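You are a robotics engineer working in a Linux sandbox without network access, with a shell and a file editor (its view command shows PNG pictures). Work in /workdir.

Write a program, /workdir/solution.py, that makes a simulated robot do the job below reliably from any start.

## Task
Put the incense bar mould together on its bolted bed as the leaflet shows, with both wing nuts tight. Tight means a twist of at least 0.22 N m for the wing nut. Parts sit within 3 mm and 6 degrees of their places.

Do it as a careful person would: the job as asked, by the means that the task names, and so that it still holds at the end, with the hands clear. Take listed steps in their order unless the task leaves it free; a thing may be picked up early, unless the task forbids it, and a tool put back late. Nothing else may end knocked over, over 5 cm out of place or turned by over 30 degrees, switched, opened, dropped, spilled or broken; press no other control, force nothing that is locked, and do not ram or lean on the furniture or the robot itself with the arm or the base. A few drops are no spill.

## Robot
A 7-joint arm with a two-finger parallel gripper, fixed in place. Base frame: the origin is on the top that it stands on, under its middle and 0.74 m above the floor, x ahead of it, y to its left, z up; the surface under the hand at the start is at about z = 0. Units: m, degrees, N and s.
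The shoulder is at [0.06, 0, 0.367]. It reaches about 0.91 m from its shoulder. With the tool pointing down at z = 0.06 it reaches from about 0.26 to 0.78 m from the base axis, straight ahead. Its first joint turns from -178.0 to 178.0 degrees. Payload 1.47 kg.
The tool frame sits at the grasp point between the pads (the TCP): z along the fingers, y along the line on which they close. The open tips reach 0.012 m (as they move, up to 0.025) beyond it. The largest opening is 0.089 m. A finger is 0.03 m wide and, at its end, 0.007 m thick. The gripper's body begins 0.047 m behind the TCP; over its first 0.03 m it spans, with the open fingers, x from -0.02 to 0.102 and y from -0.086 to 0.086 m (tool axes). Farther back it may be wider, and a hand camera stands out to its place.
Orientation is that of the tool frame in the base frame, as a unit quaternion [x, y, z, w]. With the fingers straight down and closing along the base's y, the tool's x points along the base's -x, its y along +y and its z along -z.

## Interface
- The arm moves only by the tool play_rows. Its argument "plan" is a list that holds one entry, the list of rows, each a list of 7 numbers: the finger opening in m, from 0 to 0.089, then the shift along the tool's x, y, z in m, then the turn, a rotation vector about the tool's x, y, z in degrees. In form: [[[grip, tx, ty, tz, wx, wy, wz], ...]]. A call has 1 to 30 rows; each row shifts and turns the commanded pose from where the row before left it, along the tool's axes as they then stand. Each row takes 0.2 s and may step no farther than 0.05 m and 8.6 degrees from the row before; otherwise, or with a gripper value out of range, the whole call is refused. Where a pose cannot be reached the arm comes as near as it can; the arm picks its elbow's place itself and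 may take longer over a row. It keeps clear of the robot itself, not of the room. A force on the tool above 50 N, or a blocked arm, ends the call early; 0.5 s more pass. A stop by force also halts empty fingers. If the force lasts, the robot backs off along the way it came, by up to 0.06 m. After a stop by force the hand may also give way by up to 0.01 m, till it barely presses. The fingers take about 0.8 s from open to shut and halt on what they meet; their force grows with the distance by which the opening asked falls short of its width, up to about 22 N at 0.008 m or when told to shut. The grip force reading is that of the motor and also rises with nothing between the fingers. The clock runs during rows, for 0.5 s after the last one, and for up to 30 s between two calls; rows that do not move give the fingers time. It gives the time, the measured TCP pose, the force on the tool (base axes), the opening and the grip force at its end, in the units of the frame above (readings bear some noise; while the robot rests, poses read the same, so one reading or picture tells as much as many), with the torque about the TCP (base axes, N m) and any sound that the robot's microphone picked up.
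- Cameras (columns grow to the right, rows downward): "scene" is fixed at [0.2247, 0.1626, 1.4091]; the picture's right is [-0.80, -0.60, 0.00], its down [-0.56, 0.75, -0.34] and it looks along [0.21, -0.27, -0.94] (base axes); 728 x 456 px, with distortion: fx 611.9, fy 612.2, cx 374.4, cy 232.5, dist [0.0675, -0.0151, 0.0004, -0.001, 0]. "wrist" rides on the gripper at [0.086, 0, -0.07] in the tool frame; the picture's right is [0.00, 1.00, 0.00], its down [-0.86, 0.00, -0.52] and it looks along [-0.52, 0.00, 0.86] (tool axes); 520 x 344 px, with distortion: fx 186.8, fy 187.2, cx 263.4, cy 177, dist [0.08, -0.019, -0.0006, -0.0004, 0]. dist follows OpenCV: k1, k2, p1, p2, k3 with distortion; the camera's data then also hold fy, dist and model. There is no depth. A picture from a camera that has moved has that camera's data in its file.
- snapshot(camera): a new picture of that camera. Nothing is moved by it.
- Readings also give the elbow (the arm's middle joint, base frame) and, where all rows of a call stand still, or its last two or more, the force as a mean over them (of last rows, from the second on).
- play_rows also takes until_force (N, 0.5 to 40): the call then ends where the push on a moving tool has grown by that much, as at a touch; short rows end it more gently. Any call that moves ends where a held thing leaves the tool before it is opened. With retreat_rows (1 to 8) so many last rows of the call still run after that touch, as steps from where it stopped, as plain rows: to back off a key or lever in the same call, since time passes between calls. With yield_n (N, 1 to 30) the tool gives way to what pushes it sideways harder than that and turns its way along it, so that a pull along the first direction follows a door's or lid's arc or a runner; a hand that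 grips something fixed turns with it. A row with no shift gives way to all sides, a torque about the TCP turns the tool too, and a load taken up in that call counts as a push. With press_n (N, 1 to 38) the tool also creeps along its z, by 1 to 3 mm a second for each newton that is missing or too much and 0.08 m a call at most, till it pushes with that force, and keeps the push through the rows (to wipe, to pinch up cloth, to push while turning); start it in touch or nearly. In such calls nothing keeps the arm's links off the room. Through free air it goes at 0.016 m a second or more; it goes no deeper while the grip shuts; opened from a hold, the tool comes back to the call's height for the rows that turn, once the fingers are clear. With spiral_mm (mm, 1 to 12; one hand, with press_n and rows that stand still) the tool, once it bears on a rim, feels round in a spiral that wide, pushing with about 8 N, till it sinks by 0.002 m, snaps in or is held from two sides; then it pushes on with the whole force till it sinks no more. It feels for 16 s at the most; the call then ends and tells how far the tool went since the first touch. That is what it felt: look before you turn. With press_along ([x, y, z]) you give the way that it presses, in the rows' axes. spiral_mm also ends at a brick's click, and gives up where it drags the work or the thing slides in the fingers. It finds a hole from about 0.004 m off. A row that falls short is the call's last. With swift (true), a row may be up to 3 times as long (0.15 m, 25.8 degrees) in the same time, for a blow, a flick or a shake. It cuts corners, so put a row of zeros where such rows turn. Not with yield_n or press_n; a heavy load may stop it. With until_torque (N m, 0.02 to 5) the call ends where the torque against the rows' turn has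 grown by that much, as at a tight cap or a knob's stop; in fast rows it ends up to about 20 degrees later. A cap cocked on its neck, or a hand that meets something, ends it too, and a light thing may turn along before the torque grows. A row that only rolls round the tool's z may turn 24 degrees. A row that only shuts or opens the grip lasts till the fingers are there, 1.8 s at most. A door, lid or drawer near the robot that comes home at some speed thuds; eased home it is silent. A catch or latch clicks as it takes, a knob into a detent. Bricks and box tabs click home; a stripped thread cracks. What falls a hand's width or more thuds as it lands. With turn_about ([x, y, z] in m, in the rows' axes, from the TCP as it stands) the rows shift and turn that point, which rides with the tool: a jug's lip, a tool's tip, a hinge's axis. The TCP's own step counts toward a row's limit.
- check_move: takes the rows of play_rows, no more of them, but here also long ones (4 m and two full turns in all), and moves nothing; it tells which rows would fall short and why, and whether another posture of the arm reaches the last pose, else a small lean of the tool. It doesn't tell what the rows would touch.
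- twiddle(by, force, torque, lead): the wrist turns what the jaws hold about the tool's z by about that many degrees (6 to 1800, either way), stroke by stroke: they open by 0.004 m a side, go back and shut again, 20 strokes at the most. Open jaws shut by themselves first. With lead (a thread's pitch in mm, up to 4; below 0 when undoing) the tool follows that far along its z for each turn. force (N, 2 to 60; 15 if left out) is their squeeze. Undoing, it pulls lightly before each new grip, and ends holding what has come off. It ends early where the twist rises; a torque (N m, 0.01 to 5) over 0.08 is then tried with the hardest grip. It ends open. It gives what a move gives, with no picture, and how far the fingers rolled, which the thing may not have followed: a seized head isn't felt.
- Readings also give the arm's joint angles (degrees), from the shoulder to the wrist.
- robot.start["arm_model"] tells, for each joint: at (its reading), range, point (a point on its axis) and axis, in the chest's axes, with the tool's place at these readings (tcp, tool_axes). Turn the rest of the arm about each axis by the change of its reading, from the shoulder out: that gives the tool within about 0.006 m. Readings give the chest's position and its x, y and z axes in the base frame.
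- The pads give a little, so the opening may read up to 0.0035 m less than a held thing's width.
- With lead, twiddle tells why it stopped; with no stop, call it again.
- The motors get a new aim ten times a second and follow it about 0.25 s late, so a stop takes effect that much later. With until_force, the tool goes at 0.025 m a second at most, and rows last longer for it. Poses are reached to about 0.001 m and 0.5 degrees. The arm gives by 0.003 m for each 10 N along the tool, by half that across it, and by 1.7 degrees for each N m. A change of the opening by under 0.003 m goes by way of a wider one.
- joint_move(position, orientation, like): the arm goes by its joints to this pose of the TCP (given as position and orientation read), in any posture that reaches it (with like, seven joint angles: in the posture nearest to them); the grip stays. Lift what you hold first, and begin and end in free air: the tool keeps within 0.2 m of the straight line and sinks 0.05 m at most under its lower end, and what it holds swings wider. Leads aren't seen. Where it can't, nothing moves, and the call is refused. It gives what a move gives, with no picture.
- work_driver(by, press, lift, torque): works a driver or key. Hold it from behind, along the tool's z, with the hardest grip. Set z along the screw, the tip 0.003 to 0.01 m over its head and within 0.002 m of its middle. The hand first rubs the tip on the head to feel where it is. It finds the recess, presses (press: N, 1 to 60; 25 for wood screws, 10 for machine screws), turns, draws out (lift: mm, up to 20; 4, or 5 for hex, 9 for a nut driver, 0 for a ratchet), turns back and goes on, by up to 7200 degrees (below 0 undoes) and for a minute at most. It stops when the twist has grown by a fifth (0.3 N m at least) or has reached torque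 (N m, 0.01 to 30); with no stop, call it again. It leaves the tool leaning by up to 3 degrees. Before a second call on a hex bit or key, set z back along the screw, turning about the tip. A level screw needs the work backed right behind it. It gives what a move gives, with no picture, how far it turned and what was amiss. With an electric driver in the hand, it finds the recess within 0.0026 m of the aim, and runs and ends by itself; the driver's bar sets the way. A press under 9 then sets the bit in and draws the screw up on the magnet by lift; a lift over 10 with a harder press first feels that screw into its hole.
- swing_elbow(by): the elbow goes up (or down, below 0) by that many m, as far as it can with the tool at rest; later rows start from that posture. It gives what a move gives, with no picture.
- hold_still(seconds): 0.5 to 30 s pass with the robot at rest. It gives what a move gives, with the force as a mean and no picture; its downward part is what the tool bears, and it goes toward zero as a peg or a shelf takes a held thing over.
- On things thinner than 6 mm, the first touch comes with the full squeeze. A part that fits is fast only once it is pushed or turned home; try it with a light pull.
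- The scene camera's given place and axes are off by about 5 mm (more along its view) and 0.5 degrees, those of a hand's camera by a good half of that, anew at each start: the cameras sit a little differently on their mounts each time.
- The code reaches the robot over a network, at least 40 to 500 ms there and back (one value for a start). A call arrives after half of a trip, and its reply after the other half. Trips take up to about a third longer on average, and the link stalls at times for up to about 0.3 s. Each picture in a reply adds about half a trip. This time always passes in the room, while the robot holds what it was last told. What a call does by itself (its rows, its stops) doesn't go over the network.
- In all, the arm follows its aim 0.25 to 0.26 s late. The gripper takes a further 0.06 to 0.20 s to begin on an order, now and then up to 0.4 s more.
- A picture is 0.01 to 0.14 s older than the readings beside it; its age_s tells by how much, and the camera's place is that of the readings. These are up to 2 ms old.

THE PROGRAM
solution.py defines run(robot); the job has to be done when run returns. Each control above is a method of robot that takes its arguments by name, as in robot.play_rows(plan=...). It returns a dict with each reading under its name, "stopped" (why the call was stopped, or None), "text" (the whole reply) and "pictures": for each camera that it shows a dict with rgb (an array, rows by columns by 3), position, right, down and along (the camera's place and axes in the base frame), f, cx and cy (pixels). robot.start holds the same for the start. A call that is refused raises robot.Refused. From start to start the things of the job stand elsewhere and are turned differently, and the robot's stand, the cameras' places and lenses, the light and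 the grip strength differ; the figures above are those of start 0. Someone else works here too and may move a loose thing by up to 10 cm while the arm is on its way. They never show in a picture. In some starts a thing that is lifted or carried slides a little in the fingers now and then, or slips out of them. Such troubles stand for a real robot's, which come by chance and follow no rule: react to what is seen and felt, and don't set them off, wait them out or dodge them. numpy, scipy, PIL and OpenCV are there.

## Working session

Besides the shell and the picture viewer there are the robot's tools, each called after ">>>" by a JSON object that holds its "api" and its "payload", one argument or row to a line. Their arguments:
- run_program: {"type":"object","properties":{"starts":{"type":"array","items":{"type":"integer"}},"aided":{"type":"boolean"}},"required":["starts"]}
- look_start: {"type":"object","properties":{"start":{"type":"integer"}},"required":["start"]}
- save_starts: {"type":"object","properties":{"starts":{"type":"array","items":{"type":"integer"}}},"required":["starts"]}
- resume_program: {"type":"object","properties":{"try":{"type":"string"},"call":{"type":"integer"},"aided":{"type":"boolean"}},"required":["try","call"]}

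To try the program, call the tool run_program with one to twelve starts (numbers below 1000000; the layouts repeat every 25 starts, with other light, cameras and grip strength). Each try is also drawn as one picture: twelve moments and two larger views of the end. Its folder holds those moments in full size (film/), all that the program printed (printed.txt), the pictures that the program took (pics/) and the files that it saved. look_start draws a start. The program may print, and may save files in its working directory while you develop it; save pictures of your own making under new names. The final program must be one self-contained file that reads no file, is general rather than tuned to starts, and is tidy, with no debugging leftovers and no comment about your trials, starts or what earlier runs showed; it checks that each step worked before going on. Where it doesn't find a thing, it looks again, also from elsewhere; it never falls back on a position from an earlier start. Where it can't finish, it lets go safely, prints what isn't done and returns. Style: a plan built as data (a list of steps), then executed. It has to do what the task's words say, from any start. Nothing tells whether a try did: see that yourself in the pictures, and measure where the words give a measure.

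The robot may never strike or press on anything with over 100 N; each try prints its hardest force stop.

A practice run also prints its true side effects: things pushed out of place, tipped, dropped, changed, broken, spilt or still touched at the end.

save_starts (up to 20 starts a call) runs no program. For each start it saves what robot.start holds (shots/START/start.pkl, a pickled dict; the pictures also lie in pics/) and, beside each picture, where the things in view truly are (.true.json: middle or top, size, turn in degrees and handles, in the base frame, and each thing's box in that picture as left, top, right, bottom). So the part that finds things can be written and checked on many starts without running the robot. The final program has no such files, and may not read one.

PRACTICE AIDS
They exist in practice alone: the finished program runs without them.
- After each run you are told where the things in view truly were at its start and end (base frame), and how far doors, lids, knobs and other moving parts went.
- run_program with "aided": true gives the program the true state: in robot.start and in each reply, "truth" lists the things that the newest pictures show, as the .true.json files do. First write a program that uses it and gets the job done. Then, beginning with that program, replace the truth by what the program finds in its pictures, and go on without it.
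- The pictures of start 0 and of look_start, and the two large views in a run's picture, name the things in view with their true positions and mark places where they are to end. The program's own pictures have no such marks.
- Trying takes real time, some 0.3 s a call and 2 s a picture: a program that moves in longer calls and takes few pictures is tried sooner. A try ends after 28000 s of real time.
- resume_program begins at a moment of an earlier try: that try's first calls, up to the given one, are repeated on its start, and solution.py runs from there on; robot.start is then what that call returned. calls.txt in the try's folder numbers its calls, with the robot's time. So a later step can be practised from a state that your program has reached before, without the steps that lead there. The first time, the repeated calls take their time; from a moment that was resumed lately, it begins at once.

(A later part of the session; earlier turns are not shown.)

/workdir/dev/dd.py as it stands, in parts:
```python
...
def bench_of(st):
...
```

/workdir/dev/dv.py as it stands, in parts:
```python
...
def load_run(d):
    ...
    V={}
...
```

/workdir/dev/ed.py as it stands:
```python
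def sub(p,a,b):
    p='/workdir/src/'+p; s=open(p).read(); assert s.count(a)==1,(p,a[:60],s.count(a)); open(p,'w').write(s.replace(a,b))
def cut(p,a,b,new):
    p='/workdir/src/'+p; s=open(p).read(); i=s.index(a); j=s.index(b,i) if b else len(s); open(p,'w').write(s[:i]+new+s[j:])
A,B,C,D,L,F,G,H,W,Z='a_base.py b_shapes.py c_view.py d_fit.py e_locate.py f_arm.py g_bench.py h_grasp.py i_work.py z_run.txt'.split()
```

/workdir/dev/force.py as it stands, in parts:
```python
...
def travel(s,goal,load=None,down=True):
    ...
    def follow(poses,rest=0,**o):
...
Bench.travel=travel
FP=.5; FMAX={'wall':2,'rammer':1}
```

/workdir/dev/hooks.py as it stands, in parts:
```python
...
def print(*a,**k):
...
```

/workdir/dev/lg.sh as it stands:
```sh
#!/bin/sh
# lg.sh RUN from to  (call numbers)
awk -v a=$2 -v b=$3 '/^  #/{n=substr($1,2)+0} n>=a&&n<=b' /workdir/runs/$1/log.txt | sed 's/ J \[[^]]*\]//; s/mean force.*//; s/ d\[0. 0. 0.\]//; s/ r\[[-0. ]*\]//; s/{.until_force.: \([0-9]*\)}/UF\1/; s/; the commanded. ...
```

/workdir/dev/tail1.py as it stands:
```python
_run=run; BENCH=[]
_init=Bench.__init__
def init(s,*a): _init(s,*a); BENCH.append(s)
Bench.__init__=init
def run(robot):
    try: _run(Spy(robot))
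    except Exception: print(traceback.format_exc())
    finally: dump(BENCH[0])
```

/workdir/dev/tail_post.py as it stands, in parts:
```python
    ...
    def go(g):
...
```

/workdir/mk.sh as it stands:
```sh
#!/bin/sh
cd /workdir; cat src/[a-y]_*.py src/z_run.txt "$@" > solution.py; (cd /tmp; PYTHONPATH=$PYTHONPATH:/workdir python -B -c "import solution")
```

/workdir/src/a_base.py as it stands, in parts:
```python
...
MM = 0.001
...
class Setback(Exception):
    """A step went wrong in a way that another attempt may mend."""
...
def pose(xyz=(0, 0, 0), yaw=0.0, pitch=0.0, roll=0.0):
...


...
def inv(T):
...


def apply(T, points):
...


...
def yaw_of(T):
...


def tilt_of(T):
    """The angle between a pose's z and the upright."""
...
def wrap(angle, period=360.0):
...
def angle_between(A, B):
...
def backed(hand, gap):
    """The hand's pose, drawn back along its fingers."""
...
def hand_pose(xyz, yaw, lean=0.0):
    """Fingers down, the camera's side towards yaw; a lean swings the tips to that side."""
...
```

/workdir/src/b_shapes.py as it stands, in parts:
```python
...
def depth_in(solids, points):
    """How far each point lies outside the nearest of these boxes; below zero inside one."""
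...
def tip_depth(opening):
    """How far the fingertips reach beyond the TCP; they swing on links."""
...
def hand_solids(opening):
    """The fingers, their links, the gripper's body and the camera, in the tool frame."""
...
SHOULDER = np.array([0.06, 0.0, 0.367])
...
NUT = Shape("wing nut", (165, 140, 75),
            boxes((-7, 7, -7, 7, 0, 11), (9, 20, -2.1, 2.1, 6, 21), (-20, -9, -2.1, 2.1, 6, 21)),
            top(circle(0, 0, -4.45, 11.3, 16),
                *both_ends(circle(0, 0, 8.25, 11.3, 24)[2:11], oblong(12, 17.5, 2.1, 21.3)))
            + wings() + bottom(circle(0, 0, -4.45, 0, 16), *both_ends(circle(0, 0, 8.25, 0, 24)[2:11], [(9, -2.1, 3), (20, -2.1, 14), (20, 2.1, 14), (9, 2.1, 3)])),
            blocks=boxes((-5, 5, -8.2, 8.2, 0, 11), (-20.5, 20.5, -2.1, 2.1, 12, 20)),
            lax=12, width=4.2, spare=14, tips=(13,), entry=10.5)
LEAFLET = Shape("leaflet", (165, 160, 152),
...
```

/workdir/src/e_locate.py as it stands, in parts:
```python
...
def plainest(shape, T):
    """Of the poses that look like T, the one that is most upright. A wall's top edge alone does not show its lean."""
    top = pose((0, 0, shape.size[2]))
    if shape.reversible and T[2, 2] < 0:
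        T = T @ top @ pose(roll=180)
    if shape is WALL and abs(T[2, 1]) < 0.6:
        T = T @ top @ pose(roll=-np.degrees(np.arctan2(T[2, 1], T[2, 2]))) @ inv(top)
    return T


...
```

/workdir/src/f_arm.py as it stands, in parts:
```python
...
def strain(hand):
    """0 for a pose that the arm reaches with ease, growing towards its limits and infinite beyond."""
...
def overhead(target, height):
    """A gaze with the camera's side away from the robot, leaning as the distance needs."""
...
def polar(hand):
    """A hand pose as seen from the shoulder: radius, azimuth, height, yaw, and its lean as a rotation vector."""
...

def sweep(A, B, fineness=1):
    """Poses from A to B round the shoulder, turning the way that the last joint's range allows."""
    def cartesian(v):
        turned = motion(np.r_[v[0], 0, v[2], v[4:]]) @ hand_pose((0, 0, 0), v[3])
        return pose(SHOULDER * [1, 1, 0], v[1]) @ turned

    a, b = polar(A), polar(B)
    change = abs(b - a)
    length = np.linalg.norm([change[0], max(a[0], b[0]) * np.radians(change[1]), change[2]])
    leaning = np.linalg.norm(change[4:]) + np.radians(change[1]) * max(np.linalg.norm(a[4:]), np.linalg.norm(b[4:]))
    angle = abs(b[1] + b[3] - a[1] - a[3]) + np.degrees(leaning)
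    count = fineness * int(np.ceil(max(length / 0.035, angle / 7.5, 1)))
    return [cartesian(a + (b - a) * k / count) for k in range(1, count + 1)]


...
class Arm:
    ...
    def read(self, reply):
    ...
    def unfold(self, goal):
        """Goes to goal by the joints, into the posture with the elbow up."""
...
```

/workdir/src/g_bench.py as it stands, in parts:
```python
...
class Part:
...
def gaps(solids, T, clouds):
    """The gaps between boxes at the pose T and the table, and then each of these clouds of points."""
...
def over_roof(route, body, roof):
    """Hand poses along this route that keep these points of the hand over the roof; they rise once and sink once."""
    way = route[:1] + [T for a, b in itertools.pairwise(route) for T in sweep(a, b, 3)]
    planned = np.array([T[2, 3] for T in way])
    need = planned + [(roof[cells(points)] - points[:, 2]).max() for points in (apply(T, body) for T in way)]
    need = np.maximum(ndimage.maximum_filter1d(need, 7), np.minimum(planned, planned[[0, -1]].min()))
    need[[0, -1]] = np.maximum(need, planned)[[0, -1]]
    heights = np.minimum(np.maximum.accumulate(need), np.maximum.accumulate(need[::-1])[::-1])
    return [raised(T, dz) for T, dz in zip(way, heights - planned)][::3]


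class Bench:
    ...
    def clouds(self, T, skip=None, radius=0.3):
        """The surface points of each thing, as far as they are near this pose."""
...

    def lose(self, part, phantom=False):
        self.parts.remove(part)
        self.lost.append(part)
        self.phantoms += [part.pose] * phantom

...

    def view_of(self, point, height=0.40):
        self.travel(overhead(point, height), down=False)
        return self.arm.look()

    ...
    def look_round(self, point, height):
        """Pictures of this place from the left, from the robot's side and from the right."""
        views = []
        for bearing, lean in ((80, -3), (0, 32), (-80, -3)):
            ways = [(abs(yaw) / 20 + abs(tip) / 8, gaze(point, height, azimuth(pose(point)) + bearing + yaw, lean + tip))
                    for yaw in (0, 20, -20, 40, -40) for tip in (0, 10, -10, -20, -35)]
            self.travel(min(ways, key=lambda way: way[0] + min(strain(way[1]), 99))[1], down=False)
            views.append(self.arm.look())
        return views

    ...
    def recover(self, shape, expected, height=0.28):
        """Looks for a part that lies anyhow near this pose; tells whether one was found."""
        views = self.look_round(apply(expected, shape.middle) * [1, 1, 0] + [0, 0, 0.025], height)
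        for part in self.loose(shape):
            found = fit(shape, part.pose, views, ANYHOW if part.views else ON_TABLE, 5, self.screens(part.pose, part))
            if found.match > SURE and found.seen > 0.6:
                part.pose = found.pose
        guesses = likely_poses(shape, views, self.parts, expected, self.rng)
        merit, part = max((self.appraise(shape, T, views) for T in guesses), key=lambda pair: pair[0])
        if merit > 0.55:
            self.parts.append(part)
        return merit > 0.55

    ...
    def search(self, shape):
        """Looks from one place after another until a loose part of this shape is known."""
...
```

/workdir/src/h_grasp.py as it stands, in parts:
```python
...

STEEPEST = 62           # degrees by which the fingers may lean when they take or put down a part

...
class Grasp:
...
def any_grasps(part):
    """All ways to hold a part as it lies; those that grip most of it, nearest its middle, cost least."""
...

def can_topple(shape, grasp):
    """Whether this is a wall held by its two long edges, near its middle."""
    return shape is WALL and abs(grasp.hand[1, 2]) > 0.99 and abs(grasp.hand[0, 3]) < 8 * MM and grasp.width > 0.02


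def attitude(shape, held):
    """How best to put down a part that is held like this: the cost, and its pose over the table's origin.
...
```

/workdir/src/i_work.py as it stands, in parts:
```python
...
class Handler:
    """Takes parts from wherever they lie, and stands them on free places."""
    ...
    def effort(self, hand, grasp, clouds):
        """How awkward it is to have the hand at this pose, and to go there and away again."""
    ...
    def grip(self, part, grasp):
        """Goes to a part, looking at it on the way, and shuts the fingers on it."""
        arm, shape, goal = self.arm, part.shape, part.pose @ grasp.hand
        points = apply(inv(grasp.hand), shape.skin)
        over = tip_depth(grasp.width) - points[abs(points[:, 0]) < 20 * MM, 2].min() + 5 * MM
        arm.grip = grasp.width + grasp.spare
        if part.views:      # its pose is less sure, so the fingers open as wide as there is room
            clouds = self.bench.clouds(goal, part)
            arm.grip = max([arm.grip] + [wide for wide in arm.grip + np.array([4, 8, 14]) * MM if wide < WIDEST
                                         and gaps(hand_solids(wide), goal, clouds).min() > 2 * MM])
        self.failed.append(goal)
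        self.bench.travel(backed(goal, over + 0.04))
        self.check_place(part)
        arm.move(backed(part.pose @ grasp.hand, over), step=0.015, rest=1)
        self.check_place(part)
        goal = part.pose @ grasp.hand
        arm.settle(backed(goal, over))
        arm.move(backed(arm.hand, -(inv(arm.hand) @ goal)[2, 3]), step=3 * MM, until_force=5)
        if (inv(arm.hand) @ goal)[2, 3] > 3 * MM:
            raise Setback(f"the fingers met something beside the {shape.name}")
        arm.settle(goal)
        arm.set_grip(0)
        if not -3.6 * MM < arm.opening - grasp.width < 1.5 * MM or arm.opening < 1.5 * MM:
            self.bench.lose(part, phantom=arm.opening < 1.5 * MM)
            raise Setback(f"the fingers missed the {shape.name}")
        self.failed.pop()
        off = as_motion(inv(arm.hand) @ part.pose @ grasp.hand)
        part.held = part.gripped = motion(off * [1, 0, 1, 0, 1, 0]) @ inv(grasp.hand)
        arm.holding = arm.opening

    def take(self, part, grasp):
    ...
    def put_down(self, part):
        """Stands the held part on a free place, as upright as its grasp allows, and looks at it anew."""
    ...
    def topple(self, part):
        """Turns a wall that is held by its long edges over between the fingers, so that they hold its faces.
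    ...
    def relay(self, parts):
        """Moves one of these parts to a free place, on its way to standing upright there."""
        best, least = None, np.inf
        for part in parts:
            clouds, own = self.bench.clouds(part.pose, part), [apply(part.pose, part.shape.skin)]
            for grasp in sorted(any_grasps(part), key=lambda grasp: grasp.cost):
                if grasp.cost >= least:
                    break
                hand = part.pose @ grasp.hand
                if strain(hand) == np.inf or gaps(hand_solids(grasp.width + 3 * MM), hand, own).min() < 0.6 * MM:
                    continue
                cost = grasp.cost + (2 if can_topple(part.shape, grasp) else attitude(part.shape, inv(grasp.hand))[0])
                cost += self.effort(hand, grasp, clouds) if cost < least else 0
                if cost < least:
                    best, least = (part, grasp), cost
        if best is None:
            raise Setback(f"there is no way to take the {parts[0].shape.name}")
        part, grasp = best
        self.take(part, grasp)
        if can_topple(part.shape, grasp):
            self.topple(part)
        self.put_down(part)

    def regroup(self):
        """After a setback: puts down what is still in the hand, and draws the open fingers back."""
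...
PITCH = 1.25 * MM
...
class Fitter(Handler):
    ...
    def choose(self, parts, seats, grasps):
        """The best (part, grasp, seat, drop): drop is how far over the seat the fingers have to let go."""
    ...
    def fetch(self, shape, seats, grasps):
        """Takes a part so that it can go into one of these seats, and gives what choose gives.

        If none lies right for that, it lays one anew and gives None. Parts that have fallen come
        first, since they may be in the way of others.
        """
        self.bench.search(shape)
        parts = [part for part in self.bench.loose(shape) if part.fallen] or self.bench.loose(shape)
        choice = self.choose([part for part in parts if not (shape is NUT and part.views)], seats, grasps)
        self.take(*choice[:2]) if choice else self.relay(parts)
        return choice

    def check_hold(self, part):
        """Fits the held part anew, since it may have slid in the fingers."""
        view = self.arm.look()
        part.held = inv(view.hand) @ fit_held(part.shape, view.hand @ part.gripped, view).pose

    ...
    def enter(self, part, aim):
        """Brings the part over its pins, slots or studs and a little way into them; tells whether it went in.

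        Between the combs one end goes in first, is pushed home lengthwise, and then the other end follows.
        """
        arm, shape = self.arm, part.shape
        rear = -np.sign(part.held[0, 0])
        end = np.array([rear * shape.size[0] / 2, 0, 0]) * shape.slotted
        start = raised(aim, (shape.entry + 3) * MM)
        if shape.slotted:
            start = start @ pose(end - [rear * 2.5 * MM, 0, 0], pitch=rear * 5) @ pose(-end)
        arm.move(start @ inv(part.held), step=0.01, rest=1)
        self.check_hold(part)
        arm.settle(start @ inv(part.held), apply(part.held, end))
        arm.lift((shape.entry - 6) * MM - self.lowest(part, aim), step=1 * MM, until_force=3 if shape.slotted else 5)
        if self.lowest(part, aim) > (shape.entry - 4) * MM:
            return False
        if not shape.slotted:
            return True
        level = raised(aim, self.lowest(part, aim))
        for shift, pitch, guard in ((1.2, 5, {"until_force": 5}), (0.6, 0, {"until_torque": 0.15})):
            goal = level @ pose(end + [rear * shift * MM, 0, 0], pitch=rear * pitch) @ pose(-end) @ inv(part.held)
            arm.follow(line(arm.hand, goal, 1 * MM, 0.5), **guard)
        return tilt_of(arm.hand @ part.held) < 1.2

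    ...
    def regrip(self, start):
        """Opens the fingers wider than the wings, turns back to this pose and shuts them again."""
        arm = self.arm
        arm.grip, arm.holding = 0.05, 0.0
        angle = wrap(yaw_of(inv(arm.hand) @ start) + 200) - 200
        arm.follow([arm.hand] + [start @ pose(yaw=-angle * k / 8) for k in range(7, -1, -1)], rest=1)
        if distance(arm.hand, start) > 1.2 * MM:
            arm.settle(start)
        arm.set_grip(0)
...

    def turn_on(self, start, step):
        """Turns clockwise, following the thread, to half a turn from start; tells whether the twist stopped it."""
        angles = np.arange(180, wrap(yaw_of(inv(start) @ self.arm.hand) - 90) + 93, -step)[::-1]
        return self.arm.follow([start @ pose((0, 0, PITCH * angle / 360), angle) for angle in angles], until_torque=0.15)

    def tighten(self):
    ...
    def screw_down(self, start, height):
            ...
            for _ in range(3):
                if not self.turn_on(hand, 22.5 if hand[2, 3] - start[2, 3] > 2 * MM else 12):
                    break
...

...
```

```bash
cd /workdir; dev/lg.sh 017_start10 432 445; echo; dev/lg.sh 017_start10 143 154; echo; sed -n 745,748p runs/017_start10/log.txt | cut -c1-200
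```

```text
 #432 t1036 n9 d[127. -92.9 73.6] r[ -3. 14.3 -23.8] p [599.2 35.4 91.8] F [1.0, 0.0, 0.1] T [-0.01, -0.02, 0.0] w18.4
 fit check_place wing nut [433] m1.00 s1.00 moved [ 0.6 0.5 -0. ] [-0. -0. 0.4]
 fit check_place wing nut [433] m1.00 s1.00 moved [ 0.6 0.5 -0. ] [-0. -0. 0.4]
 #434 t1039 n4 d[-0.6 -0.2 40.6] r[ 0.3 -0.3 -0.5] p [599. 35.5 51.2] F [0.7, -0.3, 0.3] T [0.01, -0.01, -0.03] w18.4
 fit check_place wing nut [435] m0.87 s0.98 moved [ 0.4 0.1 -0. ] [-0. 0. -0.3]
 fit check_place wing nut [435] m0.87 s0.98 moved [ 0.4 0.1 -0. ] [-0. 0. -0.3]
 #436 t1041 n5 d[ 0. 0. 12.9] UF5 p [599.2 35.3 37.7] F [-0.8, -0.6, -0.4] T [0.04, -0.03, -0.02] w18.4
 #437 t1042 n2 d[-0.9 0.4 0. ] p [598.5 35.4 39. ] F [0.3, -0.4, 0.5] T [-0.04, 0.0, -0.04] w18.4
 #438 t1044 n2 p [598.5 35.3 38.8] F [-0.6, -0.4, -0.9] T [-0.02, -0.02, 0.01] w4.3 
 #439 t1045 n4 d[ -0. -0. -18.] UF15 p [598.6 35.6 56.4] F [-0.2, -0.9, 0.2] T [0.01, -0.02, 0.03] w4.3
start_nut wing nut
 #440 t1052 n29 d[-161.9 -196.3 -87. ] r[ -0.3 -0.1 -125.4] p [387.8 85. 144.7] F [0.3, -0.1, -0.5] T [-0.01, 0.01, 0.0] w4.3
 #441 t1054 n9 d[ 0. -0. 12.] UF4 p [388.4 84.7 134.4] F [1.8, -1.4, -1.4] T [-0.04, -0.02, -0.04] w4.3 stopped in row 9: TOUCH
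 #442 t1057 n12 r[ 0. 0. 180.] {'press_n': 5} p [388. 85.8 131.8] F [2.3, -1.1, -4.6] T [0.02, -0.04, 0.06] w4.3
 #443 t1058 n6 d[ 0. -0. -5.] UF5 p [388. 85.8 131.8] F [1.7, -0.7, -1.2] T [-0.01, -0.07, 0.01] w4.3 stopped in row 2: TOUCH
PRINT #443 Setback: the robot refused a move (row 2 steps farther than a row can; nothing moved).
regroup
 #444 t1061 n5 d[ 0. -0. -40.] UF15 p [387.7 85.4 172. ] F [-0.4, 0.1, -0.6] T [-0.02, -0.04, 0.01] w49.6
 #445 t1067 n26 d[ -1.8 -0.9 -42.8] r[ -2. -0.3 -169.9] p [387.9 88.1 214.1] F [0.3, -0.1, -0.3] T [-0.02, -0.02, 0.0] w49.6

 #144 t365 n4 d[ 0.2 0.7 39.1] r[-0.2 0.1 0.5] p [489.7 134.9 91.6] F [-0.1, 0.0, 0.4] T [0.01, 0.04, 0.03] w56.4
 fit check_place wall [137, 139, 141, 143, 145] m0.82 s1.00 moved [ 0.2 -0.1 -0. ] [-0.5 -0.1 0.1]
 fit check_place wall [145] m0.70 s1.00 moved [-0.1 0.1 0. ] [-0.1 -0.1 -0. ]
 #146 t369 n24 d[ 0.4 44.4 2.6] r[174. -0. -46.] p [498.8 140.8 65.3] F [9.9, 3.4, 8.6] T [0.0, -0.53, 0.13] w58.5 out of reach, approached as far as the arm can: row 12 (row 12: the arm is stretched;
 #147 t370 n14 d[-10.5 30.4 -19.5] r[ 93.5 0.5 -23.5] p [498.8 140.9 65.3] F [10.7, 3.4, 7.9] T [0.06, -0.48, 0.15] w58.5 out of reach, approached as far as the arm can: row 1 (row 1: the arm is stret
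 #148 t371 n14 d[-10.4 30.4 -19.5] r[ 94. 0.5 -23.5] p [498.8 140.9 65.3] F [11.0, 3.0, 8.1] T [0.02, -0.48, 0.16] w58.5 out of reach, approached as far as the arm can: row 1 (row 1: the arm is stretc
 #149 t372 n14 d[-10.4 30.4 -19.5] r[ 94. 0.5 -23.5] p [498.8 140.9 65.3] F [10.1, 3.2, 7.8] T [-0.02, -0.49, 0.16] w58.5 out of reach, approached as far as the arm can: row 1 (row 1: the arm is stret
 #150 t373 n3 d[0. 0. 7.5] UF5 p [498.5 141.4 67.5] F [0.9, 1.1, 4.1] T [-0.03, -0.01, -0.01] w57.6 stopped in row 2: TOUCH
PRINT #150 Setback: the fingers met something beside the wall.
regroup
 #151 t374 n4 d[ -0. -0. -40.] UF15 p [498.9 141.5 67.3] F [-1.4, 0.2, 5.4] T [-0.06, 0.07, 0.0] w57.0 out of reach, approached as far as the arm can: row 1 (row 1: the arm is stretched; short by 0.00
choose
 drop None cpu 0.0
relay
grip wall
 at [435. 98. 41.] grasp [53.4 25.2 15. ] [ 89.4 -11.8 -11.8] w30+12 lean 2 span/roll [369. -30.]
 #152 t394 n21 d[ -9.5 -66.1 2. ] r[-79.5 -1.9 26.3] p [479.8 123.6 127.6] F [-0.2, 0.9, 0.0] T [0.02, 0.06, 0.02] w56.2
 fit check_place wall [137, 139, 141, 143, 145, 153] m0.69 s1.00 moved [ 0. -0.1 -0. ] [-0.1 0.1 0.1]
 fit check_place wall [153] m0.11 s1.00 moved [-0.3 0.2 -0.3] [-0.2 -0.8 0.5]
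PRINT #153 Setback: the wall is not where it was.
regroup
 #154 t397 n4 d[ -0. 0. -40.] UF15 p [481. 124.9 167.9] F [-0.7, 0.2, -0.5] T [0.01, 0.02, -0.02] w56.2

choose
  drop None cpu 0.0
relay
grip wing nut
```

```bash
cd /workdir; cat > /tmp/e.py <<'E'
exec(open('/workdir/dev/ed.py').read())
sub(F,'''def sweep(A, B, fineness=1):''','''def aloft(hand):
    """A pose in the free air over the bench, with the bearing and the roll of this one."""
    _, bearing, _, yaw, *_ = polar(hand)
    return pose(SHOULDER * [1, 1, 0], bearing) @ hand_pose((0.42, 0, 0.33), yaw)


def sweep(A, B, fineness=1):''')
sub(G,'''    need = np.maximum(ndimage.maximum_filter1d(need, 7), np.minimum(planned, planned[[0, -1]].min()))
    need[[0, -1]] = np.maximum(need, planned)[[0, -1]]
''','''    need = np.maximum(ndimage.maximum_filter1d(need, 7), planned)
''')
sub(G,'''    def view_of(self, point, height=0.40):
        self.travel(overhead(point, height), down=False)
''','''    def approach(self, goal, down=True):
        """Takes the empty hand there by way of the free air, where the arm sets its straying elbow upright again."""
        self.travel(aloft(self.arm.hand), down=False)
        if self.arm.hand[2, 3] > 0.25:
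            self.arm.unfold(aloft(goal))
        self.travel(goal, down=down)

    def view_of(self, point, height=0.40):
        self.approach(overhead(point, height), down=False)
''')
sub(G,'''            self.travel(min(ways, key=lambda way: way[0] + min(strain(way[1]), 99))[1], down=False)
''','''            go = self.travel if views else self.approach
            go(min(ways, key=lambda way: way[0] + min(strain(way[1]), 99))[1], down=False)
''')
sub(W,'''        self.bench.travel(backed(goal, over + 0.04))
''','''        self.bench.approach(backed(goal, over + 0.04))
''')
sub(L,'''    if shape.reversible and T[2, 2] < 0:''','''    if shape.reversible and T[2, 2] < -0.3:''')
sub(W,'''        part.pose = found.pose

    def grip(''','''        turned, part.pose = angle_between(part.pose, found.pose), found.pose
        if turned > 15:
            raise Setback(f"the {shape.name} lies otherwise than it seemed")

    def grip(''')
sub(W,'''for k in range(7, -1, -1)], rest=1)''','''for k in range(8, -1, -1)], rest=1)''')
sub(W,'''        angles = np.arange(180, wrap(yaw_of(inv(start) @ self.arm.hand) - 90) + 93, -step)[::-1]
        return self.arm.follow([start @ pose((0, 0, PITCH * angle / 360), angle) for angle in angles], until_torque=0.15)
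''','''        done = wrap(yaw_of(inv(start) @ self.arm.hand) - 90) + 90
        angles = np.linspace(done, 180, int(np.ceil((180 - done) / step)) + 1) if done < 177 else []
        return self.arm.follow([start @ pose((0, 0, PITCH * angle / 360), angle) for angle in angles], until_torque=0.15)
''')
sub(W,'''22.5 if hand[2, 3]''','''23 if hand[2, 3]''')
sub(H,'STEEPEST = 62 ','STEEPEST = 66 ')
sub(B,'lax=12, width=4.2','lax=30, width=4.2')
sub(H,'''def can_topple(''','''def wing_grasps(part):
    """The way to hold a nut that lies on its side, with one wing down: by both wing tips, with level fingers."""
    if part.shape is NUT and abs(part.pose[2, 1]) > 0.7:
        tips = apply(part.pose, np.array([(20, 0, 16.5), (-20, 0, 16.5)]) * MM)
        level = max(tips[:, 2].min() - 2 * MM, 1.1 * MM) + tip_depth(NUT.size[0])
        hand = hand_pose((*tips.mean(axis=0)[:2], level), np.degrees(np.arctan2(part.pose[1, 2], part.pose[0, 2])))
        yield Grasp(inv(part.pose) @ hand @ pose((8 * MM, 0, 0)), 41 * MM, 12 * MM, 0)


def can_topple(''')
sub(W,'''        """Moves one of these parts to a free place, on its way to standing upright there."""''','''        """Moves one of these parts to a free place, on its way to standing upright there; tells whether it could."""''')
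sub(W,'''sorted(any_grasps(part), key=''','''sorted([*any_grasps(part), *wing_grasps(part)], key=''')
sub(W,'''            raise Setback(f"there is no way to take the {parts[0].shape.name}")
        part, grasp = best''','''            return False
        part, grasp = best''')
sub(W,'''            self.topple(part)
        self.put_down(part)
''','''            self.topple(part)
        self.put_down(part)
        return True
''')
cut(W,'''        If none lies right for that, it lays''','''    def check_hold(''','''        If none lies right for that, it lays one anew, or else one that is in the way, and gives None.
        Parts that have fallen come first, since they may be in the way of others.
        """
        bench = self.bench
        bench.search(shape)
        loose = bench.loose(shape)
        for parts in ([part for part in loose if part.fallen], loose):
            choice = self.choose([part for part in parts if not (shape is NUT and part.views)], seats, grasps)
            if choice:
                self.take(*choice[:2])
                return choice
            if self.relay(parts):
                return None
        if not self.relay(bench.neighbours(loose[0])):
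            bench.lose(loose[0])
            raise Setback(f"there is no way to take the {shape.name}")
        return None

''')
sub(G,'''    def lose(self''','''    def neighbours(self, part):
        """The loose parts that may keep the fingers from this one."""
        points = apply(part.pose, part.shape.skin)
        return [other for other in self.parts if other is not part and other.seat is None
                and depth_in(other.shape.solids, apply(inv(other.pose), points)).min() < 0.025]

    def lose(self''')
E
python /tmp/e.py; ./mk.sh dev/hooks.py dev/force.py dev/tail1.py; cat dev/dd.py; cd dev; cat > t28.py <<'E'
from dd import *
st,V,F=load_run('017_start11')
class FA: pass
for k in (-1,-2,-5,-20,-21):
    name,T,ns,s,P=st['locs'][k]
    b=bench_of(s); part=Part(NUT,P,True); b.parts.append(part)
    h=Handler(None,b)
    for g in wing_grasps(part):
        hand=P@g.hand; own=[apply(P,NUT.skin)]
        print(np.round(P[2,:3],2),np.round(hand[:3,3]*1000,1),'strain',strain(hand),'own',gaps(hand_solids(g.width+3*MM),hand,own)*1000,'att',attitude(NUT,inv(g.hand))[0],'tilt',tilt_of(attitude(NUT,inv(g.hand))[1]),'eff',h.effort(hand,g,b.clouds(P,part)))
E
python t28.py
```

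```text
exec(open('/workdir/dev/dv.py').read())
def load_drops(pat='016_*'):
    out=[]
    for d in sorted(glob.glob('/workdir/runs/'+pat+'/drops.pkl')):
        r=d.split('/')[3]; D=pickle.load(open(d,'rb'))
        if not D: continue
        st,V,_=load_run(r)
        for k,x in enumerate(D):
            x['id']=r.split('start')[1]+'.%d'%k; x['V']=[V[n] for n in x['views']]; x['N']=[V[n] for n in x['near']]; x['shape']=SHN[x['name']]; out.append(x)
    return out
def bench_of(st):
    b=Bench(None); b.bed=st['bed']
    for k,(T,s) in st['fixtures'].items():
        if not k.startswith('junk'): b.fix(k,T,s,4*MM if k not in('stand','leaflet') else 11*MM)
    b.parts=[Part(SHN[n],T,seat=seat) for n,T,seat,held in st['parts']]; b.bare=st['bare']; return b
def patch(view,c,r,size,tag=''):
    u=view.project(np.array(c)); r=r*187/np.linalg.norm(view.camera[:3,3]-c); k=size/2/r
    M=np.array([[k,0,size/2-k*u[0]],[0,k,size/2-k*u[1]]])
    im=cv2.warpAffine((255*(np.clip(view.rgb,0,255)/255)**.8).astype(np.uint8),M,(size,size),flags=cv2.INTER_CUBIC)
    cv2.putText(im,tag,(3,14),0,.5,(255,255,0),1); return im,M
if __name__=='__main__':
    D=[x for x in load_drops() if x['name'] in sys.argv[1].split(',')]
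    for x in D: print(x['id'],x['name'],x['how'][0],x['truth']['tilt'],x['truth']['foot_top_z'],np.round((x['truth']['centre']-x['pose'][:3,3])*1000),'fall from %.0f'%(x['pose'][2,3]*1000))
    mont([patch(x['N'][0] if x['shape'] in (NUT,COMB) else x['V'][0],x['truth']['centre'],x['shape'].size[0]*.55+.015,int(sys.argv[2]),x['id']+' t%d'%x['truth']['tilt'])[0] for x in D],'/tmp/m.png',int(sys.argv[3]),1)
[ 0.25 -0.97 -0.01] [394.7 324.7  25.3] strain 0.0 own [1.5712 2.1065] att 5.972151639476957 tilt 29.99998574318472 eff 2.006982216627067
[ 0.27 -0.96 -0.04] [396.4 323.7  25.3] strain 0.0 own [1.5712 2.1684] att 6.156738244112997 tilt 29.999984652044635 eff 2.006982216627066
[-0.27  0.96 -0.03] [396.5 322.4  25.3] strain 0.0 own [1.5712 2.1605] att 6.123776075940428 tilt 30.00001521706352 eff 2.006982216627067
[-0.24  0.97 -0.06] [378.7 271.9  25.3] strain 0.0 own [1.5712 2.083 ] att 6.289273955216958 tilt 30.000013799882588 eff 2.00698221662707
[ 0.05  0.85 -0.52] [247.5  -0.6  25.3] strain inf own [1.5712 1.9096] att 12.258480364805875 tilt 89.9999999999427 eff inf
```

```bash
cd /workdir; sed -i "s/FMAX={'wall':2,'rammer':1}/FMAX={'wall':2,'rammer':1,'wing nut':3}/" dev/force.py; ./mk.sh dev/hooks.py dev/force.py dev/tail1.py
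cat > dev/sm.py <<'E'
import sys,glob,re,numpy as np
for f in sorted(glob.glob(f'/workdir/runs/{sys.argv[1]}*/log.txt')):
    t=open(f).read(); out=[]; n=0; J=[]; Fm=(0,0)
    for l in t.split('\n'):
        m=re.match(r'  #(\d+) t(\d+).* F (\[[^]]*\]).* J \[([^]]*)\]',l)
        if m: n=int(m[1]); T=m[2]; J.append([int(x) for x in m[4].split()]); Fm=max(Fm,(round(float(np.linalg.norm(eval(m[3])))),n))
        if l.startswith('FORCED'): out.append('\n   DROP '+' '.join(l.split()[2:-2]))
        elif l.startswith('PRINT') and 'forced' not in l and 'Done' not in l: out.append('\n     #%d '%n+l.split(' ',2)[2][:110].replace('Setback: ','')+'')
        elif l.startswith('recover'):
            m=re.search(r'(True|False) m(-?[\d.]+)',l); k=re.search(r'TRUE-belief (\[[^]]*\]) tilt (\S+) \(belief ([\d.]+)',l)
            e=np.linalg.norm([float(x) for x in k[1][1:-1].split()]) if k else 0
            out.append('[%s%s%s]'%('t'+k[2] if k else 'NOT' if m[1]=='False' else '?',' m'+m[2] if float(m[2])<.8 else '',' ERR%.0f#%d'%(e,n) if e>3.5 else ''))
        elif l.split(' ')[0] in('relay','topple','drag') : out.append(l[:3])
        elif '-> enter False' in l or '-> lower False' in l: out.append(l.split()[1]+'F#%d'%n)
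        elif 'Traceback' in l: out.append(t[t.index('Traceback'):][-600:])
    J=np.array(J[3:])
    print(f.split('/')[3],'done',t.count('Done:'),'t',T,'calls',n,'maxJ3',abs(J[:,2]).max(),'J5',abs(J[:,4]).max(),'Fmax',Fm,' '.join(out))
E
```

```text
(no output)
```

>>> {"api": "run_program", "payload": {
  "starts": [5,8,10,11,7,13],
  "aided": true
}}

```text
start 5: the program ran to its end; ended at 1981 s after 931 calls; force stops 1, the hardest at 50 N; side effects: none; picture: runs/020_start5/film.png
truly, at the start (base frame, m): mould liner middle [0.165, -0.375, 0.017], turned 180.0 degrees; end comb middle [0.449, -0.101, 0.015], turned 69.0 degrees; end comb middle [0.221, -0.138, 0.015], turned 179.0 degrees; mould wall middle [0.635, -0.075, 0.023], turned 176.0 degrees; mould wall middle [0.633, -0.106, 0.023], turned 176.0 degrees; mould wall middle [0.631, -0.137, 0.023], turned 176.0 degrees; mould wall middle [0.629, -0.168, 0.023], turned 176.0 degrees; rammer middle [0.626, -0.206, 0.032], turned 176.0 degrees; rammer middle [0.624, -0.246, 0.032], turned 176.0 degrees; rammer middle [0.621, -0.286, 0.032], turned 176.0 degrees; press bar middle [0.064, -0.259, 0.006], turned -154.0 degrees; wing nut middle [0.36, -0.069, 0.011], turned 148.0 degrees; wing nut middle [0.54, -0.359, 0.011], turned 153.0 degrees; parts rack middle [0.628, -0.18, 0.009], turned 176.0 degrees
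truly, at the end (base frame, m): mould liner middle [0.386, -0.221, 0.015], turned 0.0 degrees; end comb middle [0.48, -0.219, 0.033], turned -1.0 degrees; end comb middle [0.29, -0.219, 0.033], turned -180.0 degrees; mould wall middle [0.384, -0.193, 0.033], turned -180.0 degrees; mould wall middle [0.384, -0.21, 0.033], turned -180.0 degrees; mould wall middle [0.384, -0.246, 0.033], turned -180.0 degrees; mould wall middle [0.385, -0.228, 0.033], turned -180.0 degrees; rammer middle [0.384, -0.219, 0.042], turned -180.0 degrees; rammer middle [0.384, -0.201, 0.042], turned -180.0 degrees; rammer middle [0.385, -0.237, 0.042], turned 180.0 degrees; press bar middle [0.384, -0.219, 0.082], turned -180.0 degrees; wing nut middle [0.367, -0.057, 0.008], turned 176.0 degrees; wing nut middle [0.186, -0.415, 0.008], turned 132.0 degrees; parts rack middle [0.628, -0.18, 0.009], turned 176.0 degrees; liner rest middle [0.165, -0.375, 0.007], turned -180.0 degrees
truly, parts that move: brown mailer right inner wall turns from 90 (shut) to 0 (open) degrees: -0 at the start, -0 to -0 on the way, -0 at the end; brown mailer right wall top turns from 90 (shut) to 0 (open) degrees: -0 at the start, -0 to -0 on the way, -0 at the end
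Setback: forced drop.
Done: the liner on the pins.
Setback: forced drop.
Done: the end combs, teeth inwards.
Setback: forced drop.
Setback: forced drop.
Done: the walls in the slots.
Setback: forced drop.
Done: the rammers between the walls.
Done: the press bar on the studs.
Setback: forced drop.
Setback: the hand did not get there (stopped in row 23: the arm was blocked (hand on something outside); the commanded pose is now the measured one).
Setback: the hand did not get there (stopped in row 2: the arm was blocked (hand on something outside); the commanded pose is now the measured one).
Setback: the hand did not get there (stopped in row 2: the arm was blocked (hand on something outside); the commanded pose is now the measured one).
Setback: the hand did not get there (stopped in row 4: the arm was blocked (hand on something outside); the commanded pose is now the measured one).
Setback: the hand did not get there (stopped in row 2: the arm was blocked (forearm on something outside); the commanded pose is now the measured one).
Setback: the wing nut does not come to stand upright.
Setback: the part has slipped in the fingers or out of them.
Setback: the part has slipped in the fingers or out of them.
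Setback: forced drop.
Setback: the wing nut is not where it was.
Setback: forced drop.
Stopped, since there were too many setbacks. Not done: the wing nuts, tight.

start 8: the program ran to its end; ended at 1075 s after 576 calls; force stops 0; side effects: none; picture: runs/020_start8/film.png
truly, at the start (base frame, m): mould liner middle [0.151, -0.425, 0.017], turned -175.0 degrees; end comb middle [0.511, -0.124, 0.015], turned -153.0 degrees; end comb middle [0.345, -0.422, 0.015], turned -102.0 degrees; mould wall middle [0.641, -0.215, 0.023], turned 175.0 degrees; mould wall middle [0.639, -0.246, 0.023], turned 175.0 degrees; mould wall middle [0.636, -0.277, 0.023], turned 175.0 degrees; mould wall middle [0.633, -0.308, 0.023], turned 175.0 degrees; rammer middle [0.63, -0.346, 0.032], turned 175.0 degrees; rammer middle [0.627, -0.385, 0.032], turned 175.0 degrees; rammer middle [0.623, -0.425, 0.032], turned 175.0 degrees; press bar middle [0.13, -0.313, 0.006], turned 68.0 degrees; wing nut middle [0.237, -0.294, 0.011], turned 111.0 degrees; wing nut middle [0.216, -0.158, 0.011], turned 156.0 degrees; parts rack middle [0.632, -0.32, 0.009], turned 175.0 degrees
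truly, at the end (base frame, m): mould liner middle [0.385, -0.27, 0.015], turned 0.0 degrees; end comb middle [0.29, -0.27, 0.033], turned 180.0 degrees; end comb middle [0.48, -0.27, 0.033], turned 0.0 degrees; mould wall middle [0.386, -0.279, 0.033], turned 180.0 degrees; mould wall middle [0.384, -0.296, 0.033], turned 180.0 degrees; mould wall middle [0.385, -0.261, 0.033], turned -180.0 degrees; mould wall middle [0.384, -0.243, 0.033], turned -180.0 degrees; rammer middle [0.384, -0.288, 0.042], turned -180.0 degrees; rammer middle [0.385, -0.252, 0.042], turned -180.0 degrees; rammer middle [0.384, -0.27, 0.042], turned -180.0 degrees; press bar middle [0.385, -0.271, 0.082], turned 0.0 degrees; wing nut middle [0.385, -0.214, 0.099], turned 160.0 degrees; wing nut middle [0.216, -0.158, 0.011], turned 156.0 degrees
truly, parts that move: brown mailer right inner wall turns from 90 (shut) to 0 (open) degrees: -0 at the start, -0 to -0 on the way, -0 at the end
Setback: forced drop.
Done: the liner on the pins.
Done: the end combs, teeth inwards.
Setback: forced drop.
Setback: forced drop.
Done: the walls in the slots.
Setback: forced drop.
Done: the rammers between the walls.
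Setback: forced drop.
Done: the press bar on the studs.
Setback: the fingers missed the wings.
Setback: the part has slipped in the fingers or out of them.
Setback: the part has slipped in the fingers or out of them.
Setback: the part has slipped in the fingers or out of them.
Setback: the part has slipped in the fingers or out of them.
Setback: the part has slipped in the fingers or out of them.
Setback: the part has slipped in the fingers or out of them.
Setback: the part has slipped in the fingers or out of them.
Setback: the part has slipped in the fingers or out of them.
Setback: the part has slipped in the fingers or out of them.
Setback: the part has slipped in the fingers or out of them.
Setback: the part has slipped in the fingers or out of them.
Stopped, since there were too many setbacks. Not done: the wing nuts, tight.
Setback: the part has slipped in the fingers or out of them.
Setback: the part has slipped in the fingers or out of them.
Setback: the part has slipped in the fingers or out of them.
Setback: the part has slipped in the fingers or out of them.
Setback: the part has slipped in the fingers or out of them.
Setback: the part has slipped in the fingers or out of them.
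Setback: the part has slipped in the fingers or out of them.
Setback: the part has slipped in the fingers or out of them.
Setback: the part has slipped in the fingers or out of them.
Setback: the part has slipped in the fingers or out of them.
Setback: the part has slipped in the fingers or out of them.
Setback: the part has slipped in the fingers or out of them.
The hand could not be drawn clear.

start 10: the program ran to its end; ended at 1474 s after 670 calls; force stops 0; side effects: none; picture: runs/020_start10/film.png
truly, at the start (base frame, m): mould liner middle [0.363, -0.231, 0.017], turned -139.0 degrees; end comb middle [0.276, 0.141, 0.015], turned 21.0 degrees; end comb middle [0.272, -0.133, 0.015], turned 11.0 degrees; mould wall middle [0.553, 0.32, 0.023], turned -137.0 degrees; mould wall middle [0.574, 0.297, 0.023], turned -137.0 degrees; mould wall middle [0.595, 0.275, 0.023], turned -137.0 degrees; mould wall middle [0.616, 0.252, 0.023], turned -137.0 degrees; rammer middle [0.642, 0.224, 0.032], turned -137.0 degrees; rammer middle [0.67, 0.195, 0.032], turned -137.0 degrees; rammer middle [0.511, -0.081, 0.024], turned -151.0 degrees; press bar middle [0.195, -0.032, 0.006], turned -147.0 degrees; wing nut middle [0.6, 0.035, 0.011], turned -21.0 degrees; wing nut middle [0.269, 0.05, 0.011], turned -162.0 degrees; parts rack middle [0.625, 0.243, 0.009], turned -137.0 degrees; mould leaflet middle [0.65, -0.164, 0.133], turned -135.0 degrees; liner rest middle [0.363, -0.231, 0.007], turned -139.0 degrees
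truly, at the end (base frame, m): mould liner middle [0.428, 0.046, 0.015], turned 45.0 degrees; end comb middle [0.495, 0.113, 0.033], turned 45.0 degrees; end comb middle [0.36, -0.021, 0.033], turned -135.0 degrees; mould wall middle [0.421, 0.053, 0.033], turned -135.0 degrees; mould wall middle [0.434, 0.04, 0.033], turned -135.0 degrees; mould wall middle [0.446, 0.027, 0.033], turned -135.0 degrees; mould wall middle [0.408, 0.064, 0.033], turned -135.0 degrees; rammer middle [0.427, 0.046, 0.042], turned -135.0 degrees; rammer middle [0.416, 0.059, 0.042], turned -135.0 degrees; rammer middle [0.439, 0.033, 0.042], turned -135.0 degrees; press bar middle [0.428, 0.047, 0.082], turned -135.0 degrees; wing nut middle [0.388, 0.085, 0.099], turned 38.0 degrees; wing nut middle [0.269, 0.05, 0.011], turned -162.0 degrees
truly, parts that move: brown mailer right inner wall turns from 90 (shut) to 0 (open) degrees: -0 at the start, -0 to -0 on the way, -0 at the end; brown mailer right wall top turns from 90 (shut) to 0 (open) degrees: -0 at the start, -0 to -0 on the way, -0 at the end
Setback: forced drop.
Done: the liner on the pins.
Setback: forced drop.
Done: the end combs, teeth inwards.
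Setback: forced drop.
Setback: forced drop.
Done: the walls in the slots.
Setback: forced drop.
Done: the rammers between the walls.
Setback: forced drop.
Done: the press bar on the studs.
Setback: the fingers missed the wings.
Setback: the part has slipped in the fingers or out of them.
Setback: the part has slipped in the fingers or out of them.
Setback: the part has slipped in the fingers or out of them.
Setback: the part has slipped in the fingers or out of them.
Setback: the part has slipped in the fingers or out of them.
Setback: the part has slipped in the fingers or out of them.
Setback: the part has slipped in the fingers or out of them.
Setback: the part has slipped in the fingers or out of them.
Setback: the part has slipped in the fingers or out of them.
Setback: the part has slipped in the fingers or out of them.
Setback: the part has slipped in the fingers or out of them.
Stopped, since there were too many setbacks. Not done: the wing nuts, tight.
Setback: the part has slipped in the fingers or out of them.
Setback: the part has slipped in the fingers or out of them.
Setback: the part has slipped in the fingers or out of them.
Setback: the part has slipped in the fingers or out of them.
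Setback: the part has slipped in the fingers or out of them.
Setback: the part has slipped in the fingers or out of them.
Setback: the part has slipped in the fingers or out of them.
Setback: the part has slipped in the fingers or out of them.
Setback: the part has slipped in the fingers or out of them.
Setback: the part has slipped in the fingers or out of them.
Setback: the part has slipped in the fingers or out of them.
Setback: the part has slipped in the fingers or out of them.
The hand could not be drawn clear.

start 11: the program ran to its end; ended at 3101 s after 1550 calls; force stops 1, the hardest at 50 N; side effects: none; picture: runs/020_start11/film.png
truly, at the start (base frame, m): mould liner middle [0.364, -0.151, 0.017], turned -133.0 degrees; end comb middle [0.243, 0.049, 0.015], turned -145.0 degrees; end comb middle [0.225, -0.006, 0.015], turned -132.0 degrees; mould wall middle [0.548, 0.386, 0.023], turned -148.0 degrees; mould wall middle [0.565, 0.36, 0.023], turned -148.0 degrees; mould wall middle [0.581, 0.333, 0.023], turned -148.0 degrees; mould wall middle [0.598, 0.307, 0.023], turned -148.0 degrees; rammer middle [0.309, 0.227, 0.024], turned -101.0 degrees; rammer middle [0.539, 0.033, 0.024], turned -110.0 degrees; rammer middle [0.66, 0.207, 0.032], turned -148.0 degrees; press bar middle [0.204, -0.095, 0.006], turned -120.0 degrees; wing nut middle [0.29, -0.013, 0.011], turned 126.0 degrees; wing nut middle [0.325, -0.091, 0.011], turned 77.0 degrees; parts rack middle [0.604, 0.297, 0.009], turned -148.0 degrees
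truly, at the end (base frame, m): mould liner middle [0.428, 0.117, 0.015], turned -135.0 degrees; end comb middle [0.361, 0.049, 0.033], turned -135.0 degrees; end comb middle [0.496, 0.184, 0.033], turned 45.0 degrees; mould wall middle [0.409, 0.134, 0.033], turned 45.0 degrees; mould wall middle [0.421, 0.121, 0.033], turned -135.0 degrees; mould wall middle [0.446, 0.098, 0.033], turned -135.0 degrees; mould wall middle [0.434, 0.11, 0.033], turned -135.0 degrees; rammer middle [0.429, 0.116, 0.042], turned -135.0 degrees; rammer middle [0.44, 0.104, 0.042], turned 45.0 degrees; rammer middle [0.419, 0.131, 0.057], turned -135.0 degrees; press bar middle [0.355, 0.363, 0.006], turned -110.0 degrees; wing nut middle [0.29, -0.013, 0.011], turned 126.0 degrees; wing nut middle [0.325, -0.091, 0.011], turned 77.0 degrees; parts rack middle [0.603, 0.298, 0.009], turned -148.0 degrees
truly, parts that move: brown mailer right inner wall turns from 90 (shut) to 0 (open) degrees: -0 at the start, -0 to -0 on the way, -0 at the end; brown mailer right wall top turns from 90 (shut) to 0 (open) degrees: -0 at the start, -0 to -0 on the way, -0 at the end
Setback: forced drop.
Done: the liner on the pins.
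Done: the end combs, teeth inwards.
Setback: forced drop.
Setback: forced drop.
Setback: there is no way to take the wall.
Setback: there is no way to take the wall.
Setback: there is no way to take the wall.
Done: the walls in the slots.
Setback: forced drop.
Setback: the rammer does not go in.
Done: the rammers between the walls.
Setback: the press bar does not go in.
Setback: forced drop.
Setback: the press bar does not go in.
Setback: the press bar does not go in.
Setback: the press bar does not go in.
Setback: the press bar does not go in.
Setback: the press bar does not go in.
Setback: the press bar does not go in.
Setback: the press bar does not go in.
Setback: the press bar does not go in.
Setback: the press bar does not go in.
Setback: the press bar does not go in.
Stopped, since there were too many setbacks. Not done: the press bar on the studs; the wing nuts, tight.

start 7: the program ran to its end; ended at 1239 s after 603 calls; force stops 0; side effects: none; picture: runs/020_start7/film.png
truly, at the start (base frame, m): mould liner middle [0.065, -0.425, 0.017], turned 180.0 degrees; end comb middle [0.075, -0.336, 0.015], turned -154.0 degrees; end comb middle [0.22, -0.08, 0.015], turned 157.0 degrees; mould wall middle [0.575, -0.234, 0.023], turned 180.0 degrees; mould wall middle [0.575, -0.265, 0.023], turned 180.0 degrees; mould wall middle [0.575, -0.296, 0.023], turned 180.0 degrees; mould wall middle [0.575, -0.327, 0.023], turned 180.0 degrees; rammer middle [0.575, -0.365, 0.032], turned 180.0 degrees; rammer middle [0.575, -0.405, 0.032], turned 180.0 degrees; rammer middle [0.575, -0.445, 0.032], turned 180.0 degrees; press bar middle [-0.034, -0.207, 0.006], turned 153.0 degrees; wing nut middle [-0.001, -0.511, 0.011], turned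 81.0 degrees; wing nut middle [0.253, -0.391, 0.011], turned -103.0 degrees; mould leaflet middle [0.285, -0.584, 0.133], turned 180.0 degrees; parts rack middle [0.575, -0.339, 0.009], turned 180.0 degrees
truly, at the end (base frame, m): mould liner middle [0.285, -0.27, 0.015], turned 0.0 degrees; end comb middle [0.38, -0.27, 0.033], turned 0.0 degrees; end comb middle [0.19, -0.27, 0.033], turned 180.0 degrees; mould wall middle [0.285, -0.279, 0.033], turned -180.0 degrees; mould wall middle [0.284, -0.244, 0.033], turned -180.0 degrees; mould wall middle [0.285, -0.296, 0.033], turned 180.0 degrees; mould wall middle [0.286, -0.261, 0.033], turned -180.0 degrees; rammer middle [0.284, -0.287, 0.042], turned -180.0 degrees; rammer middle [0.285, -0.252, 0.042], turned -180.0 degrees; rammer middle [0.285, -0.269, 0.042], turned -180.0 degrees; press bar middle [0.285, -0.271, 0.082], turned -180.0 degrees; wing nut middle [0.285, -0.214, 0.099], turned 163.0 degrees; wing nut middle [0.275, -0.442, 0.011], turned -68.0 degrees
truly, parts that move: brown mailer right inner wall turns from 90 (shut) to 0 (open) degrees: -0 at the start, -0 to -0 on the way, -0 at the end; brown mailer right wall top turns from 90 (shut) to 0 (open) degrees: -0 at the start, -0 to -0 on the way, -0 at the end
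Setback: forced drop.
Done: the liner on the pins.
Setback: forced drop.
Done: the end combs, teeth inwards.
Setback: forced drop.
Setback: forced drop.
Done: the walls in the slots.
Setback: forced drop.
Done: the rammers between the walls.
Setback: forced drop.
Done: the press bar on the studs.
Setback: the fingers missed the wings.
Setback: the part has slipped in the fingers or out of them.
Setback: the part has slipped in the fingers or out of them.
Setback: the part has slipped in the fingers or out of them.
Setback: the part has slipped in the fingers or out of them.
Setback: the part has slipped in the fingers or out of them.
Setback: the part has slipped in the fingers or out of them.
Setback: the part has slipped in the fingers or out of them.
Setback: the part has slipped in the fingers or out of them.
Setback: the part has slipped in the fingers or out of them.
Setback: the part has slipped in the fingers or out of them.
Setback: the part has slipped in the fingers or out of them.
Stopped, since there were too many setbacks. Not done: the wing nuts, tight.
Setback: the part has slipped in the fingers or out of them.
Setback: the part has slipped in the fingers or out of them.
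Setback: the part has slipped in the fingers or out of them.
Setback: the part has slipped in the fingers or out of them.
Setback: the part has slipped in the fingers or out of them.
Setback: the part has slipped in the fingers or out of them.
Setback: the part has slipped in the fingers or out of them.
Setback: the part has slipped in the fingers or out of them.
Setback: the part has slipped in the fingers or out of them.
Setback: the part has slipped in the fingers or out of them.
Setback: the part has slipped in the fingers or out of them.
Setback: the part has slipped in the fingers or out of them.
The hand could not be drawn clear.

start 13: the program ran to its end; ended at 1154 s after 394 calls; force stops 0; side effects: none; picture: runs/020_start13/film.png
truly, at the start (base frame, m): mould liner middle [0.147, -0.414, 0.017], turned 179.0 degrees; end comb middle [0.201, -0.127, 0.015], turned 27.0 degrees; end comb middle [0.37, -0.12, 0.015], turned -56.0 degrees; mould wall middle [0.606, -0.11, 0.023], turned 169.0 degrees; mould wall middle [0.6, -0.14, 0.023], turned 169.0 degrees; mould wall middle [0.594, -0.171, 0.023], turned 169.0 degrees; mould wall middle [0.588, -0.201, 0.023], turned 169.0 degrees; rammer middle [0.452, -0.121, 0.024], turned 106.0 degrees; rammer middle [0.66, -0.464, 0.024], turned -157.0 degrees; rammer middle [0.355, -0.384, 0.024], turned 173.0 degrees; press bar middle [0.089, -0.178, 0.006], turned -167.0 degrees; wing nut middle [0.162, -0.326, 0.011], turned -82.0 degrees; wing nut middle [0.356, -0.443, 0.011], turned -131.0 degrees; parts rack middle [0.586, -0.213, 0.009], turned 169.0 degrees
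truly, at the end (base frame, m): mould liner middle [0.335, -0.27, 0.015], turned 0.0 degrees; end comb middle [0.24, -0.27, 0.033], turned 180.0 degrees; end comb middle [0.43, -0.27, 0.033], turned 0.0 degrees; mould wall middle [0.612, -0.078, 0.006], turned 170.0 degrees; mould wall middle [0.334, -0.044, 0.002], turned -140.0 degrees; mould wall middle [0.335, -0.261, 0.033], turned 180.0 degrees; mould wall middle [0.334, -0.279, 0.033], turned 180.0 degrees; rammer middle [0.452, -0.121, 0.024], turned 106.0 degrees; rammer middle [0.66, -0.464, 0.024], turned -157.0 degrees; rammer middle [0.355, -0.384, 0.024], turned 173.0 degrees; press bar middle [0.089, -0.178, 0.006], turned -167.0 degrees; wing nut middle [0.159, -0.323, 0.011], turned -90.0 degrees; wing nut middle [0.356, -0.443, 0.011], turned -131.0 degrees; parts rack middle [0.586, -0.214, 0.009], turned 169.0 degrees
truly, parts that move: brown mailer right inner wall turns from 90 (shut) to 0 (open) degrees: -0 at the start, -0 to -0 on the way, -0 at the end; brown mailer right wall top turns from 90 (shut) to 0 (open) degrees: -0 at the start, -0 to -0 on the way, -0 at the end
Setback: forced drop.
Done: the liner on the pins.
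Setback: forced drop.
Done: the end combs, teeth inwards.
Setback: forced drop.
Setback: forced drop.
Setback: the part has slipped in the fingers or out of them.
Setback: there is no way to take the wall.
Setback: there is no way to take the wall.
Setback: there is no way to take the wall.
Setback: there is no way to take the wall.
Setback: there is no way to take the wall.
Setback: there is no way to take the wall.
Setback: there is no way to take the wall.
Setback: there is no way to take the wall.
Setback: there is no way to take the wall.
Stopped, since there were too many setbacks. Not done: the walls in the slots; the rammers between the walls; the press bar on the studs; the wing nuts, tight.
```

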